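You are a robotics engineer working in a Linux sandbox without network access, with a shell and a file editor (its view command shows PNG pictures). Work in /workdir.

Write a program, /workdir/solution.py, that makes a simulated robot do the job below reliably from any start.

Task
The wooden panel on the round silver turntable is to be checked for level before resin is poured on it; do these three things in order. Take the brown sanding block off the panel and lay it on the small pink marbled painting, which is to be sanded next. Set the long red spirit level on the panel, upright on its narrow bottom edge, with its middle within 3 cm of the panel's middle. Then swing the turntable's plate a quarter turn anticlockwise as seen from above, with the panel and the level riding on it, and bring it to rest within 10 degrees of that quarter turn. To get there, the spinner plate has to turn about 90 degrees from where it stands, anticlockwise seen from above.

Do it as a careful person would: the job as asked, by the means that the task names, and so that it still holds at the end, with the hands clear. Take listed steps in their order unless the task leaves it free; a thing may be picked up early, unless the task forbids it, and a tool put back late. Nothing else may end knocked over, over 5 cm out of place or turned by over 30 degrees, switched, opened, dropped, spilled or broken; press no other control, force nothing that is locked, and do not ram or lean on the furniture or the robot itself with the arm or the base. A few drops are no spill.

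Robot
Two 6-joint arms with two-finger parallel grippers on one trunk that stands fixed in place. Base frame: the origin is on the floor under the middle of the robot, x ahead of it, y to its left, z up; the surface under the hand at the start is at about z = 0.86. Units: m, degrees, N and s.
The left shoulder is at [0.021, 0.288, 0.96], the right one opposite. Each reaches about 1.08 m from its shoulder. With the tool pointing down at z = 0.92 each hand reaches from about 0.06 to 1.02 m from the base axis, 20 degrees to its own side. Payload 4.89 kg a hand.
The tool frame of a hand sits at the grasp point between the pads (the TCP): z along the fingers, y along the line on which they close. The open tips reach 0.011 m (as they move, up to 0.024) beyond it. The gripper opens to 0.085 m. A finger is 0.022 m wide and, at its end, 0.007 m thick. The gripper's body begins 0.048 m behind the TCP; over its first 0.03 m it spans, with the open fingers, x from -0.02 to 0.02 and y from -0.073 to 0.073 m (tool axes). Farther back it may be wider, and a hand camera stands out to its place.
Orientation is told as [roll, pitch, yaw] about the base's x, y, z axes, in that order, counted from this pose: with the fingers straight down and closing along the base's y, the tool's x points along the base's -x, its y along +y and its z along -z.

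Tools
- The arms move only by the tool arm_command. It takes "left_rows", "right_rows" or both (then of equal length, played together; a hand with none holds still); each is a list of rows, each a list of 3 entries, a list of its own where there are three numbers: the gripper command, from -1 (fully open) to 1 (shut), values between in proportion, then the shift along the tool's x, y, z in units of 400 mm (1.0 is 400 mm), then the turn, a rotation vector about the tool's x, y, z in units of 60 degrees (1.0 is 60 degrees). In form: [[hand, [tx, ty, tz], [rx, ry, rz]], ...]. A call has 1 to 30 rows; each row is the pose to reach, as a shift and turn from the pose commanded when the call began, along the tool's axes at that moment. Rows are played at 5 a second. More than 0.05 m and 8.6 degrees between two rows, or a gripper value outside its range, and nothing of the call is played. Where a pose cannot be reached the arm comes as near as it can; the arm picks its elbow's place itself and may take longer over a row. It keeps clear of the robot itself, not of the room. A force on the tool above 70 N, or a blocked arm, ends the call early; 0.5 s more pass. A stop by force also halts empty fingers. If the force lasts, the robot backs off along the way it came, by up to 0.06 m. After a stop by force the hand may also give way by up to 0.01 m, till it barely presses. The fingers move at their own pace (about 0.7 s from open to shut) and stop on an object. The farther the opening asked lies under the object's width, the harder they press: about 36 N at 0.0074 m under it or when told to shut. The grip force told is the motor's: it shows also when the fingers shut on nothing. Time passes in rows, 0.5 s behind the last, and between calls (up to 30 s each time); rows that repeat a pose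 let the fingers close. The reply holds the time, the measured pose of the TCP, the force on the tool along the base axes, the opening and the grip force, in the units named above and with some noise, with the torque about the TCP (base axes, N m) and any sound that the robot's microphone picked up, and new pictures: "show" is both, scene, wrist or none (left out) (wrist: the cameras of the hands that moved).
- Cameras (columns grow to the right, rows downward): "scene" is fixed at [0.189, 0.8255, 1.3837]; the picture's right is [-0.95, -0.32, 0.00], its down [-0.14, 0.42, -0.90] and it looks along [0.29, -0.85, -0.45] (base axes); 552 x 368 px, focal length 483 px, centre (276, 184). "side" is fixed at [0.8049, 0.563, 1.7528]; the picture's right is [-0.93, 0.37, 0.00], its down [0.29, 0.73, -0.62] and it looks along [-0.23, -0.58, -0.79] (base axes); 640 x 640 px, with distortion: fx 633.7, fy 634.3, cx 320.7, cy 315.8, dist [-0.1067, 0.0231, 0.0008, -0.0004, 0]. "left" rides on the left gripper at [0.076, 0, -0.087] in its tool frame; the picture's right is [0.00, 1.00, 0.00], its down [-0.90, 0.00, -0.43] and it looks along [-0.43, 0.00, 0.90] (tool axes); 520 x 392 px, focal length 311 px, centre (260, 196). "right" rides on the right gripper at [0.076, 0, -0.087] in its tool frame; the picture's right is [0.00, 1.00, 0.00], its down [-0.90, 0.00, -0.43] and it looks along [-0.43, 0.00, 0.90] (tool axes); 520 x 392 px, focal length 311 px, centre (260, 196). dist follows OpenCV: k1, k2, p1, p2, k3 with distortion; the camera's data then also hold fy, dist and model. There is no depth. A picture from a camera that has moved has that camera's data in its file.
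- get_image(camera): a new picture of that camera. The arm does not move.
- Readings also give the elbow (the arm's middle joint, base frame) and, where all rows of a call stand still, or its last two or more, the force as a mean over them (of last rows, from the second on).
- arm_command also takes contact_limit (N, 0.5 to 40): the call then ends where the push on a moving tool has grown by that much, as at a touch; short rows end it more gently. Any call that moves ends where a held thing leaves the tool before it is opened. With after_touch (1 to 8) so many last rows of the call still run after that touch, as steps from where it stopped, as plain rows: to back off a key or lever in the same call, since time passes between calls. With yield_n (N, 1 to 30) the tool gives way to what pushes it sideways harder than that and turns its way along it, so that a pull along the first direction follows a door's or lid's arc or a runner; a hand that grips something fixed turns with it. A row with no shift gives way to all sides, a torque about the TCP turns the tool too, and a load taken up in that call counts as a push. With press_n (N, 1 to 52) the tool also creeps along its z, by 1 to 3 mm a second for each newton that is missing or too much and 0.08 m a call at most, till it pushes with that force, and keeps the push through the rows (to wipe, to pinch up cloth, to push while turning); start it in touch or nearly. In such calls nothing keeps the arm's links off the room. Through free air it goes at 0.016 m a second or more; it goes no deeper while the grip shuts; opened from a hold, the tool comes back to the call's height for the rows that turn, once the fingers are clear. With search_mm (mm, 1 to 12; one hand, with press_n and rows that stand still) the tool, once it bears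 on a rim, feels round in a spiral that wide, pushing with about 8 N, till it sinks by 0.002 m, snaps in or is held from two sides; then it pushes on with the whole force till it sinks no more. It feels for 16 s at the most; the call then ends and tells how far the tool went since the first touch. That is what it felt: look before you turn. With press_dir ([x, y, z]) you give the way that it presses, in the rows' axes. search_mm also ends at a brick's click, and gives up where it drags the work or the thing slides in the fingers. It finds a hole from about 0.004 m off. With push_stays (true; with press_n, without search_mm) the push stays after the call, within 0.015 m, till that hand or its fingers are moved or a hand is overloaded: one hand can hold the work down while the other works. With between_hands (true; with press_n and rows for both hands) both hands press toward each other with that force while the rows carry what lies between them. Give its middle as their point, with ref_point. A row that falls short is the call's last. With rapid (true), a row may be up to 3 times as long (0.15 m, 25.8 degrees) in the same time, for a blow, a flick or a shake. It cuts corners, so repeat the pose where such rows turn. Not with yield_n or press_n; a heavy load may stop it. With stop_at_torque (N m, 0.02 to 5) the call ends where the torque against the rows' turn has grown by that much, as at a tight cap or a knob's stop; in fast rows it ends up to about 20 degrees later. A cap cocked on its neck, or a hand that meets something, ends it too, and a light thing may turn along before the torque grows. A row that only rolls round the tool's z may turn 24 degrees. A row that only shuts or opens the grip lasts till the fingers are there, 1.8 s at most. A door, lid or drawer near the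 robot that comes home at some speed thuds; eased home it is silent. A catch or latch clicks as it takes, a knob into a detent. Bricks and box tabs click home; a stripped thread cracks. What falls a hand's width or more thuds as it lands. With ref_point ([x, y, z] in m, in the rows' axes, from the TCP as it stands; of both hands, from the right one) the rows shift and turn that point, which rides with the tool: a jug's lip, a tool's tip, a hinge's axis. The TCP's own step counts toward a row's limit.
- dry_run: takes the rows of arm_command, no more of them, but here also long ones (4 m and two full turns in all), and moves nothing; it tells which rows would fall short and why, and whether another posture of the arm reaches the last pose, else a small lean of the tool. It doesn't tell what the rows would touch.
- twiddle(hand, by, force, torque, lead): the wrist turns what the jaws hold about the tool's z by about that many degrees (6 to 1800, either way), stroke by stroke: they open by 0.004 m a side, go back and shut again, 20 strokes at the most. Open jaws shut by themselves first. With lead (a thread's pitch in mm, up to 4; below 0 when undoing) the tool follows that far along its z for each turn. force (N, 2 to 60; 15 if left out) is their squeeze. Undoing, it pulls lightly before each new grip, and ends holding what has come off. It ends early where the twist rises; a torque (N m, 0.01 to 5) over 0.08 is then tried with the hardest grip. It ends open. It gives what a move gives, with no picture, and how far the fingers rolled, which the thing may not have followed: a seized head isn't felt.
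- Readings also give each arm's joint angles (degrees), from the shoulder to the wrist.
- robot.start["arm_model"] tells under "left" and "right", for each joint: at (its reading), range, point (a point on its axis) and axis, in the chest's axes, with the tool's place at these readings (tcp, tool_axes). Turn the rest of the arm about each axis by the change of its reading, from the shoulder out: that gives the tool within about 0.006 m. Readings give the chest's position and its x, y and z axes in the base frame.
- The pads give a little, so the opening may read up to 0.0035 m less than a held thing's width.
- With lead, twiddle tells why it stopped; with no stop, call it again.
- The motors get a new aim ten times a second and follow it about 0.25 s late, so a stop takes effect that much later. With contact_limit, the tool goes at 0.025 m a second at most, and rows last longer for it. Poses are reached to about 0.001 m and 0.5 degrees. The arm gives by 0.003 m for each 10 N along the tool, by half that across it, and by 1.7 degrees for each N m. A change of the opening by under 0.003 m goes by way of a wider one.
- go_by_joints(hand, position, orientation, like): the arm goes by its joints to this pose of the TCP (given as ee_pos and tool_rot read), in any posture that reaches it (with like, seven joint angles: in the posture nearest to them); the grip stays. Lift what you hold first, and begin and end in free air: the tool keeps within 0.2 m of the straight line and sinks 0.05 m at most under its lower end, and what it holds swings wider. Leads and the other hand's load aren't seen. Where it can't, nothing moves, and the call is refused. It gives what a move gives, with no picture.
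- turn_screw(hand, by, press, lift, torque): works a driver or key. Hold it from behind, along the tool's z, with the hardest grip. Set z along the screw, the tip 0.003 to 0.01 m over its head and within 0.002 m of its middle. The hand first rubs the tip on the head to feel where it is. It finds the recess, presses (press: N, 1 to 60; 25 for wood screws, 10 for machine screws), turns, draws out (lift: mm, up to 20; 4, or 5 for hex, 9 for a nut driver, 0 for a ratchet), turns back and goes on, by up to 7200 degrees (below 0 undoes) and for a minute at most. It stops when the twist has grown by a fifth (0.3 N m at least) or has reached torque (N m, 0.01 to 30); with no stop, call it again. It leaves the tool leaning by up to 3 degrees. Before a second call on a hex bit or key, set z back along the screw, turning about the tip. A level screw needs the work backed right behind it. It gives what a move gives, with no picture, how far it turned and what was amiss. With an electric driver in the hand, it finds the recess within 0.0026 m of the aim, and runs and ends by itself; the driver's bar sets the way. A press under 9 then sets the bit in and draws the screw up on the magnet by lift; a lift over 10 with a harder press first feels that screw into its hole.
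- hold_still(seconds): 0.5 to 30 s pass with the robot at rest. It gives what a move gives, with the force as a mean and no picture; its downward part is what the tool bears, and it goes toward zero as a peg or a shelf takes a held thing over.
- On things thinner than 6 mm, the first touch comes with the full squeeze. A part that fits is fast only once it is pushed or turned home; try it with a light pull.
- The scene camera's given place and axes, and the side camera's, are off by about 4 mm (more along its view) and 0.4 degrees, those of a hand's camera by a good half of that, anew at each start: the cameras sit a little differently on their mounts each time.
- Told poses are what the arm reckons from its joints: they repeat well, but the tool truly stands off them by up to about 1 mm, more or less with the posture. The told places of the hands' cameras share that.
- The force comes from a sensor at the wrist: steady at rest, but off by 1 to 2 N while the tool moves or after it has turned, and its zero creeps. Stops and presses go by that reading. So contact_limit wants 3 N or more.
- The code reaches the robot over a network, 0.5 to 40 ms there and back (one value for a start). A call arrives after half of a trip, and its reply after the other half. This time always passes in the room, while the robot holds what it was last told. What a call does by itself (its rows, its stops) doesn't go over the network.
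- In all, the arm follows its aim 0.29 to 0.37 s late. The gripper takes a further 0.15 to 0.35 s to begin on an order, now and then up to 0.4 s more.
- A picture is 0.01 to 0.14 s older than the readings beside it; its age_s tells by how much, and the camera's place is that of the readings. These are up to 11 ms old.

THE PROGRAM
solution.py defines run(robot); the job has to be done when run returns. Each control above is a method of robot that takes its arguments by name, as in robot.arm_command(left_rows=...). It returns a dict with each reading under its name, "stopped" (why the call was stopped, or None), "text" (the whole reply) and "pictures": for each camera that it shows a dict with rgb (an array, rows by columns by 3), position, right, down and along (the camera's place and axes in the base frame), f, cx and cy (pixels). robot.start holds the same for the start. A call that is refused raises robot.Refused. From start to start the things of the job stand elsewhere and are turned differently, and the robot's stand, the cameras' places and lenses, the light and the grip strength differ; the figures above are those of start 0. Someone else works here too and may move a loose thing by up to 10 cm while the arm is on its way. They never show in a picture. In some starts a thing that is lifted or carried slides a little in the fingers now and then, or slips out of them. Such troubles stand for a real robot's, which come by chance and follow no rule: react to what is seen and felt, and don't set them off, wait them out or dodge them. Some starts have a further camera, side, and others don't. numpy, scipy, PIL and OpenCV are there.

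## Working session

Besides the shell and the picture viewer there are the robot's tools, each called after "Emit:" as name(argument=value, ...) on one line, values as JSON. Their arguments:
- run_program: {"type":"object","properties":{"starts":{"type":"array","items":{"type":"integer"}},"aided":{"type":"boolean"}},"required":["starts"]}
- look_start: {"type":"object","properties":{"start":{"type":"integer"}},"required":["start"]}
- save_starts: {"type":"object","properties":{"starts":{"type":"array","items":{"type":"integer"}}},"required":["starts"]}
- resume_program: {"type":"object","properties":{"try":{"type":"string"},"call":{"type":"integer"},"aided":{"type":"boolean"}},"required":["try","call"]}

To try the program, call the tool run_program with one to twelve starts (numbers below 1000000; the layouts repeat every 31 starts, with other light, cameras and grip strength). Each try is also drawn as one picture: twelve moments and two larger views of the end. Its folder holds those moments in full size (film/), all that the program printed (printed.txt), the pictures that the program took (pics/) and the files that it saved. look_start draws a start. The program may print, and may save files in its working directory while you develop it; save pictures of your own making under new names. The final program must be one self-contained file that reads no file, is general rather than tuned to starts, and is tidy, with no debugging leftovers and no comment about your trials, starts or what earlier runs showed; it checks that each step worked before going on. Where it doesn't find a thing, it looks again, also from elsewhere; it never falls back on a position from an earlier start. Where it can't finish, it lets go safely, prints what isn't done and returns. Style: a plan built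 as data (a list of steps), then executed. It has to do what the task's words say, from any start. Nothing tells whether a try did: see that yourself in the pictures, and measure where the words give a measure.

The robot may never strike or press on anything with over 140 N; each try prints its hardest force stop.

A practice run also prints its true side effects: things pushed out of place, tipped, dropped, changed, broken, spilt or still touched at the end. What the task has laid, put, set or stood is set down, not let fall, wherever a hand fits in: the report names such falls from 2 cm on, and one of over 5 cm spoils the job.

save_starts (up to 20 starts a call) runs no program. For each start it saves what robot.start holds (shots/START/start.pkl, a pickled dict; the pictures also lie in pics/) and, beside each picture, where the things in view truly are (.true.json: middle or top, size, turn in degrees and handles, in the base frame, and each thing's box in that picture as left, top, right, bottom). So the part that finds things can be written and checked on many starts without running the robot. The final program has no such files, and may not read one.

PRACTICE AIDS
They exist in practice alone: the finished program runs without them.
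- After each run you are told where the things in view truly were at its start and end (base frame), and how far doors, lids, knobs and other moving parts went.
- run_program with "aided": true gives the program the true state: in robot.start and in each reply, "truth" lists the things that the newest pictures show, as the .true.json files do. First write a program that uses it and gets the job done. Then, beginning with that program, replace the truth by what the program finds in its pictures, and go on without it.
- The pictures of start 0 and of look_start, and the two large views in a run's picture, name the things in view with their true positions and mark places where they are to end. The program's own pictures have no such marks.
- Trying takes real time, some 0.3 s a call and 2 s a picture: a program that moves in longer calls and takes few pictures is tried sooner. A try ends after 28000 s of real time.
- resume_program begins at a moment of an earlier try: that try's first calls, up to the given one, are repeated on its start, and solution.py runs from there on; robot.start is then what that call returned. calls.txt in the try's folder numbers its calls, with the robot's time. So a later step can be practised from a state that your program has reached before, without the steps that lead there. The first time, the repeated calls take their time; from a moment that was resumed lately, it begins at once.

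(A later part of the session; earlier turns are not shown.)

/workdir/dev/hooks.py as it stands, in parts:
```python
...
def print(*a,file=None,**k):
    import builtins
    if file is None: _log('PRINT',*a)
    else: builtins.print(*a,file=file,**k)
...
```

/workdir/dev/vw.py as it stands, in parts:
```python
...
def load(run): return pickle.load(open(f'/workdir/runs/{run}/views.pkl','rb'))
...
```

View /workdir/runs/006_start15/film.png

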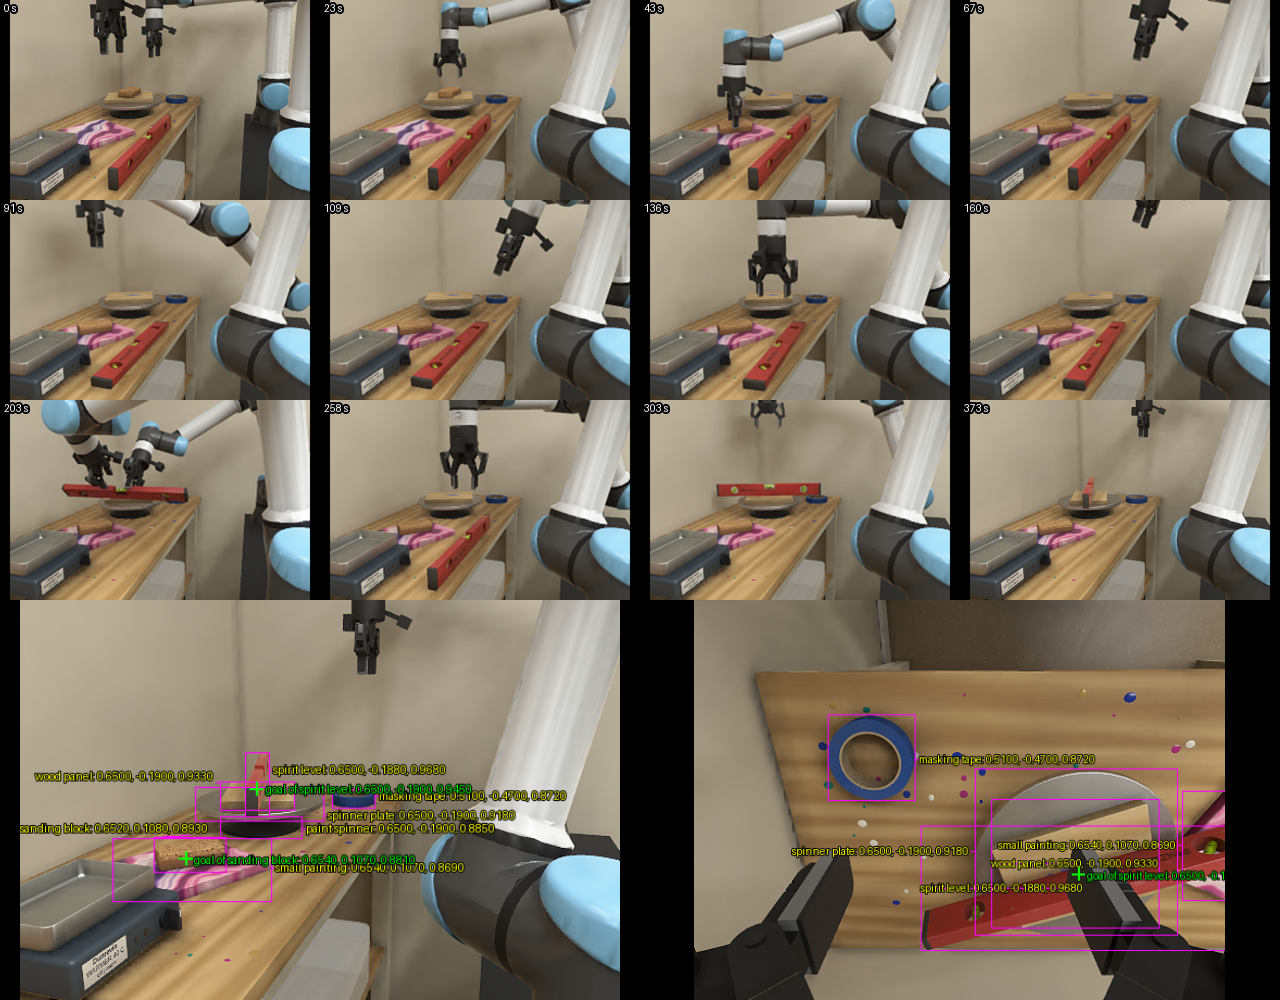

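```bash
cd /workdir && awk '$1>=24 && $1<=58' runs/006_start17/log.txt | grep -v "   dry" | cut -c1-180; echo;  awk '$1>=20 && $1<=40' runs/006_start2/log.txt | grep -v "   dry" | cut -c1-180; echo;  awk '$1>=74 && $1<=115' runs/006_start13/log.txt | grep -v "   dry" | cut -c1-150
```

```text
 24   24.9  confirm sanding block [8] score 0.91 shift [-0.2, 0.9, -0.0] vial 0.00 ERR [-2, -1, 0] y-0.4 truetilt 0
 25   26.7    mv r 5 [0.6482, -0.196, 1.0322] [0.4, -5.0, 89.6] F [-3.1, -7.1, 5.2] w 0.0852 0.0 []
 26   30.4    mv r 15 [0.6482, -0.1913, 0.9673] [-0.1, -5.2, 89.7] F [-0.1, 0.2, -0.7] w 0.0852 0.0 []
 27   30.4  confirm sanding block [9] score 0.83 shift [-0.1, 0.1, 0.5] vial 0.00 ERR [-2, 0, 0] y-0.2 truetilt 0
 28   32.9    mv r 2 [0.648, -0.1905, 0.9674] [-0.1, -5.1, 89.7] F [-0.7, 0.1, -0.6] w 0.0619 27.3 []
 30   34.7    mv r 5 [0.6481, -0.1906, 0.9969] [-0.1, -5.1, 89.7] F [0.2, 0.3, -1.0] w 0.0619 27.1 []
 31   34.7 watch [11] slide 0.9 pitch 0.0 ERR [0, -1, 0] y-0.4 truetilt 0
 33   38.9    mv r 17 [0.6372, 0.1036, 0.998] [-0.4, -5.4, 42.4] F [1.6, 2.7, -2.3] w 0.0619 27.8 []
 34   38.9 watch [12] slide 4.1 pitch 6.1 ERR [-1, -2, 5] y0.3 truetilt 0
 35   43.5    mv r 19 [0.6357, 0.1048, 0.9112] [0.2, 1.0, 42.3] F [-0.2, 0.9, -0.9] w 0.0619 28.2 []
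 36   43.5 watch [13] slide 4.5 pitch 6.1 ERR [-1, -1, 5] y0.2 truetilt 6
 37   45.1    mv r 14 [0.6366, 0.1051, 0.909] [0.1, 0.9, 42.3] F [-0.6, -0.7, 1.7] w 0.0619 27.2 [('stopped in row 5 (right hand)', 'the force on the tool changed by as much as was
 38   45.1 watch [14] slide 4.3 pitch 6.1 ERR [0, -1, 5] y0.2 truetilt 6
 39   46.6    mv r 12 [0.6364, 0.1051, 0.9087] [-0.1, 0.7, 42.3] F [0.7, -0.1, 2.2] w 0.0619 27.6 [('stopped in row 4 (right hand)', 'the force on the tool changed by as much as wa
 40   46.6 watch [15] slide 4.1 pitch 6.1 ERR [0, -1, 4] y0.2 truetilt 6
 41   48.0    mv r 12 [0.6367, 0.1049, 0.9085] [0.0, 0.7, 42.3] F [-0.7, 0.4, 2.0] w 0.0619 27.9 [('stopped in row 4 (right hand)', 'the force on the tool changed by as much as was
 42   48.0 watch [16] slide 4.4 pitch 6.1 ERR [-1, -2, 5] y0.2 truetilt 6
 43   49.3    mv r 12 [0.6364, 0.1051, 0.9081] [0.0, 0.9, 42.3] F [-0.1, 0.1, 3.3] w 0.0619 27.9 [('stopped in row 4 (right hand)', 'the force on the tool changed by as much as was
 44   49.3 watch [17] slide 4.5 pitch 6.1 ERR [0, -2, 4] y0.2 truetilt 6
 44   49.3 lower False
 44   49.3 PRINT While trying to lay the sanding block on the painting: the sanding block did not come to rest where it should.
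 45   50.3    mv r 1 [0.6364, 0.1051, 0.9081] [-0.1, 0.9, 42.3] F [-0.5, 0.0, 3.8] w 0.0619 27.8 []
 46   50.3 watch [18] slide 4.5 pitch 6.1 ERR [0, -2, 4] y0.2 truetilt 6
 47   52.5    mv r 7 [0.6363, 0.1052, 0.9922] [0.0, 1.2, 42.3] F [0.0, 1.2, -1.3] w 0.0619 27.7 []
 48   52.5 watch [19] slide 4.3 pitch 6.1 ERR [-1, -2, 4] y0.2 truetilt 6
 49   56.7    mv r 17 [0.647, -0.1882, 0.9939] [0.0, 1.5, 89.3] F [-2.0, -2.6, 2.4] w 0.0619 28.0 []
 50   56.7 watch [20] slide 3.4 pitch 6.1 ERR [0, -1, 3] y0.2 truetilt 6
 51   58.5    mv r 5 [0.647, -0.1884, 0.9765] [0.0, 1.6, 89.3] F [0.4, -0.2, -0.2] w 0.0619 27.3 []
 52   58.5 watch [21] slide 3.4 pitch 6.1 ERR [0, -1, 4] y0.2 truetilt 6
 53   60.2    mv r 14 [0.6473, -0.1881, 0.973] [-0.1, 1.2, 89.3] F [-0.1, -0.1, 0.4] w 0.0619 27.3 [('stopped in row 5 (right hand)', 'the force on the tool changed by as much as w
 54   60.2 watch [22] slide 3.4 pitch 6.1 ERR [1, -1, 3] y0.2 truetilt 6
 55   61.5    mv r 12 [0.6468, -0.1885, 0.9731] [-0.1, 1.1, 89.3] F [-0.4, -0.8, 1.6] w 0.0619 28.1 [('stopped in row 4 (right hand)', 'the force on the tool changed by as much as 
 56   61.5 watch [23] slide 3.2 pitch 6.1 ERR [0, -1, 3] y0.2 truetilt 6
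 57   62.8    mv r 12 [0.6469, -0.1884, 0.973] [-0.1, 1.1, 89.3] F [0.1, -0.3, 1.8] w 0.0619 27.9 [('stopped in row 3 (right hand)', 'the force on the tool changed by as much as wa
 58   62.8 watch [24] slide 3.1 pitch 6.1 ERR [0, -1, 3] y0.2 truetilt 6

 20   20.2  measure sanding block [6, 7] [0.5987, -0.1402, 0.9548] y89.7 t0.0 score 0.90 ERR [-1, 0, -2] y-0.3 truetilt 0
 21   20.2 choose_grasp [0.5987, -0.1402, 0.957] y89.7 t0.0 tool [0.0, 0.0, 0.011] lean 8 open 0.085 crowd 0.0000
 23   23.2    mv r 8 [0.5982, -0.1504, 1.0701] [0.1, -7.9, 90.0] F [-0.5, -0.7, 3.5] w 0.0853 0.0 []
 24   24.9    mv r 5 [0.5986, -0.1488, 1.0322] [0.1, -7.9, 89.5] F [-0.3, -1.6, 2.9] w 0.0853 0.1 []
 25   24.9  confirm sanding block [8] score 0.91 shift [-0.0, 1.3, -3.6] vial 0.00 ERR [-1, 1, -4] y0.0 truetilt 0
 26   26.6    mv r 5 [0.5984, -0.1481, 1.0313] [0.1, -7.9, 90.0] F [-0.7, -1.5, 3.1] w 0.0853 0.0 []
 27   29.8    mv r 14 [0.5997, -0.1404, 0.9839] [-0.5, -7.9, 90.1] F [0.6, 0.3, 1.0] w 0.0853 0.4 [('stopped in row 13 (right hand)', 'the force on the tool changed by as much as w
 27   29.8 PRINT While trying to lay the sanding block on the painting: the fingers met something on their way round the sanding block.
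 28   31.6    mv r 6 [0.5985, -0.1492, 1.0426] [-0.3, -7.9, 90.0] F [0.8, 0.3, -1.2] w 0.0853 0.1 []
 30   33.3    mv r 5 [0.5987, -0.1492, 1.07] [-0.3, -7.9, 90.0] F [-0.8, 0.8, 0.3] w 0.0853 0.0 []
 30   33.3 let_go 
 34   36.4    mv r 12 [0.6197, 0.1365, 1.1396] [-0.1, -5.8, 45.1] F [-0.4, 0.2, -1.2] w 0.0853 0.0 []
 36   38.5    mv r 7 [0.5456, 0.0627, 1.0901] [0.2, -30.0, 44.4] F [0.9, 1.2, -1.3] w 0.0853 0.0 []
 37   38.5  measure painting [9, 10] [0.665, 0.1809, 0.8684] y5.1 t0.0 score 0.80 ERR [-1, 2, -1] y0.1 truetilt 0
 39   41.9    mv r 13 [0.5983, -0.241, 1.2167] [0.1, -14.1, 89.4] F [0.4, 0.2, -0.7] w 0.0853 0.0 []

 74   84.8    mv r 10 [0.4156, 0.1048, 1.1538] [14.1, 9.5, 3.4] F [-0.4, 0.4, 0.5] w 0.0848 0.0 []
 75   84.8  measure spirit level [23, 24, 25] [0.4013, 0.1722, 0.8845] y90.0 t0.0 score 0.82 ERR [1, -1, -1] y0.0 truetilt 0
 76   84.8 choose_grasp [0.4013, 0.1722, 0.886] y90.0 t0.0 tool [0.0, 0.0, 0.004] lean 0 open 0.048 crowd 0.0000
 78   92.0    mv r 19 [0.4011, 0.1721, 1.0698] [0.1, 0.4, 89.8] F [-0.7, -1.0, 0.1] w 0.048 0.1 []
 79   93.9    mv r 6 [0.4018, 0.1729, 0.9662] [-0.2, -0.3, 89.9] F [-0.4, -1.0, 0.0] w 0.048 0.1 []
 80   93.9  confirm spirit level [26] score 0.86 shift [-0.6, 0.9, -2.5] vial 0.99 ERR [1, 0, -3] y-0.0 truetilt 0
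 81   95.6    mv r 5 [0.4004, 0.1735, 0.9651] [-0.2, -0.3, 89.9] F [-0.3, -1.0, 0.1] w 0.048 0.1 []
 82   99.6    mv r 17 [0.4003, 0.1721, 0.8898] [0.2, 0.4, 90.4] F [-0.2, 0.0, 0.1] w 0.048 0.1 []
 83   99.6  confirm spirit level [27] score 0.99 shift [-0.2, 0.6, -3.0] vial 0.86 ERR [0, 1, -3] y-0.0 truetilt 0
 84  101.4    mv r 2 [0.4001, 0.1719, 0.8899] [0.3, 0.4, 90.4] F [-1.1, -0.5, 0.0] w 0.0221 27.6 []
 86  103.6    mv r 8 [0.4, 0.1721, 0.9994] [0.2, 0.4, 90.4] F [-0.2, 0.0, -0.2] w 0.0 22.1 [('stopped in row 8 (right hand)', 'the held thing left the
 86  103.6 PRINT While trying to stand the spirit level on the panel: stopped in row 8 (right hand): the held thing left the tool; the commanded pose 
 87  104.4    mv r 1 [0.4, 0.1721, 0.9994] [0.2, 0.4, 90.4] F [-0.2, 0.0, -0.4] w 0.0 21.5 []
 87  104.4 !! watch Trouble('the spirit level is not in the fingers')
 88  106.1    mv r 2 [0.4, 0.1721, 0.9994] [0.2, 0.4, 90.4] F [-0.4, 0.1, -0.1] w 0.04 0.0 []
 89  108.1    mv r 7 [0.4002, 0.1721, 1.0766] [0.2, 0.4, 90.4] F [-0.2, 0.2, -0.5] w 0.04 0.1 []
 89  108.1 let_go 
 93  111.0    mv r 11 [0.6443, 0.1306, 1.1634] [-0.1, -6.1, 43.1] F [0.1, 0.9, 0.0] w 0.0851 0.0 []
 95  113.1    mv r 7 [0.5687, 0.0582, 1.1148] [0.3, -30.1, 43.1] F [1.3, 2.2, 0.1] w 0.0851 0.1 []
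 96  113.1  measure sanding block [29, 30] [0.691, 0.1742, 0.8887] y43.2 t0.0 score 0.87 ERR [4, 1, -4] y0.2 truetilt 0
 96  113.1  measure painting [29, 30] [0.6878, 0.1738, 0.8695] y48.1 t0.0 score 0.92 ERR [2, 0, 1] y0.1 truetilt 0
 98  116.9    mv r 11 [0.5135, -0.1874, 1.1922] [-0.2, -13.9, 27.2] F [0.7, 1.4, 0.0] w 0.0851 0.0 []
100  119.0    mv r 7 [0.6148, -0.136, 1.2109] [-0.1, 9.9, 27.1] F [-0.2, 0.6, 0.0] w 0.0851 0.0 []
101  119.0  measure panel [31, 32] [0.6028, -0.142, 0.9303] y20.0 t0.0 score 0.89 ERR [3, -2, -3] y0.0 truetilt 0
104  122.9    mv r 14 [0.3952, 0.1392, 1.2729] [7.2, 6.2, 1.0] F [0.2, 1.2, 0.0] w 0.0851 0.0 []
106  125.0    mv r 7 [0.2822, 0.1425, 1.2457] [7.2, -18.0, -1.9] F [1.1, 2.3, 0.0] w 0.0851 0.0 []
107  125.0  measure spirit level [33, 34] [0.402, 0.1712, 0.883] y90.4 t0.0 score 0.88 ERR [2, -2, -3] y0.4 truetilt 0
108  125.0 choose_grasp [0.402, 0.1712, 0.886] y90.4 t0.0 tool [0.0, 0.0, 0.004] lean 0 open 0.048 crowd 0.0000
110  131.7    mv r 19 [0.4018, 0.1713, 1.0694] [0.2, -0.1, 90.1] F [-0.4, 0.3, 0.0] w 0.0483 0.0 []
111  133.6    mv r 6 [0.4024, 0.1708, 0.9661] [0.0, 0.0, 90.5] F [-0.4, 0.5, 0.1] w 0.0483 0.1 []
112  133.6  confirm spirit level [35] score 0.89 shift [-1.5, 1.5, -2.2] vial 0.97 ERR [1, 0, -2] y0.3 truetilt 0
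113  135.3    mv r 5 [0.4008, 0.1725, 0.9649] [0.0, 0.0, 90.5] F [0.1, 0.0, 0.0] w 0.0483 0.1 []
114  139.3    mv r 17 [0.4004, 0.1728, 0.89] [0.0, 0.0, 90.0] F [-0.1, 0.4, 0.1] w 0.0483 0.1 []
115  139.3  confirm spirit level [36] score 0.99 shift [-0.4, 0.9, -2.9] vial 0.90 ERR [0, 1, -3] y0.3 truetilt 0
```

```bash
cd /workdir && mkdir -p bak && cp -r src bak/src_006 && cat > dev/moved.py <<'EOF'
import sys,glob,pickle,numpy as np
for d in sorted(glob.glob('/workdir/runs/'+sys.argv[1]+'*')):
    try: V=pickle.load(open(d+'/views.pkl','rb'))
    except Exception: continue
    last={}; out=[]; po=.085
    for i,v in enumerate(V):
        for n,t in v[5].items():
            c=np.array(t['centre']); y=t.get('yaw',0)
            if n in last and np.linalg.norm(c-last[n][0])>0.008:
                w={'sanding block':.062,'spirit level':.022}.get(n,9)
                if abs(v[4]-w)>.003 and abs(po-w)>.003: out.append((i,n,np.round((c-last[n][0])*1e3).astype(int).tolist(),y-last[n][1]))
            last[n]=(c,y)
        po=v[4]
    if out: print(d.split('/')[-1],out)
EOF
python3 dev/moved.py '00[56]'; for t in plate panel painting "sanding block" "spirit level"; do echo -n "$t measure: "; cat runs/00[56]*/log.txt | grep "measure $t" | grep -oE "score [0-9.]+" | cut -d' ' -f2 | sort -n | head -18 | tr '\n' ' '; echo; echo -n "$t confirm: "; cat runs/00[56]*/log.txt | grep "confirm $t" | grep -oE "score [0-9.]+" | cut -d' ' -f2 | sort -n | head -8 | tr '\n' ' '; echo; done; for d in runs/00[56]*; do echo -n "$(basename $d): "; grep -oE "slide [0-9.]+ pitch [0-9.]+" $d/log.txt | awk '{printf "%d%s ", $2, ($4>1?"/"$4:"")}'; echo; done
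```

```text
006_start12 [(8, 'sanding block', [-35, -25, 0], -1.0)]
006_start15 [(36, 'spirit level', [-11, 0, 0], 6.0), (48, 'spirit level', [1, 1, 111], 0.0), (49, 'spirit level', [119, -127, 26], 0.0)]
006_start2 [(9, 'sanding block', [29, 9, 0], 0.0)]
plate measure: 0.80 0.80 0.81 0.82 0.84 0.84 0.84 0.85 0.85 0.85 0.86 0.87 0.87 0.87 0.87 0.88 0.88 0.89 
plate confirm: 
panel measure: 0.18 0.22 0.23 0.27 0.28 0.29 0.32 0.34 0.55 0.57 0.59 0.60 0.63 0.63 0.64 0.64 0.65 0.65 
panel confirm: 0.79 0.80 0.80 0.80 0.80 0.80 0.80 0.80 
painting measure: 0.73 0.74 0.80 0.81 0.81 0.81 0.81 0.81 0.82 0.82 0.83 0.84 0.84 0.84 0.85 0.85 0.85 0.85 
painting confirm: 
sanding block measure: 0.80 0.81 0.81 0.84 0.87 0.87 0.87 0.87 0.87 0.87 0.87 0.87 0.87 0.88 0.88 0.88 0.88 0.88 
sanding block confirm: 0.12 0.77 0.78 0.78 0.81 0.83 0.83 0.84 
spirit level measure: 0.00 0.00 0.00 0.00 0.00 0.66 0.66 0.68 0.68 0.69 0.70 0.72 0.74 0.75 0.76 0.77 0.77 0.77 
spirit level confirm: 0.86 0.89 0.90 0.90 0.91 0.91 0.92 0.92 
005_start1: 0 0 1 1 0 7 10 9 9 9 
005_start3: 2/4.7 1/4.7 1/4.7 2/4.7 3 3 3 3 2 2 
006_start11: 0 3 3 3 0 0 0 0 0 0 
006_start12: 0 3/7.2 3/7.2 3/7.2 7 7 7 7 6 6 
006_start13: 0 0 0 1 7 13 13 17 17 16 
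006_start14: 1 6 6 5 1 6 7 6 6 6 
006_start15: 5 11 11 10 1 1 1 3 3 1 12 12 12 5 5 8 13 12 12 11 
006_start16: 1 1 1 1 0 0 0 0 0 0 
006_start17: 0 4/6.1 4/6.1 4/6.1 4/6.1 4/6.1 4/6.1 4/6.1 4/6.1 3/6.1 3/6.1 3/6.1 3/6.1 3/6.1 2/6.1 0 4/5.3 4/5.3 4/5.3 4/5.3 4/5.3 4/5.3 4/5.3 4/5.3 3/5.3 3/5.3 3/5.3 3/5.3 3/5.3 3/5.3 0 0 0 1 1 1 1 0 0 0 
006_start18: 0 0 1 0 1 1 1 0 0 0 
006_start19: 0 0 0 1 0 0 1 0 1 0 
006_start2: 0 6 6 5 0 0 1 1 1 0 
006_start4: 0 1 1 0 0 1 1 1 0 0 
006_start8: 0 7 6 6 0 0 1 3 3 2 
```

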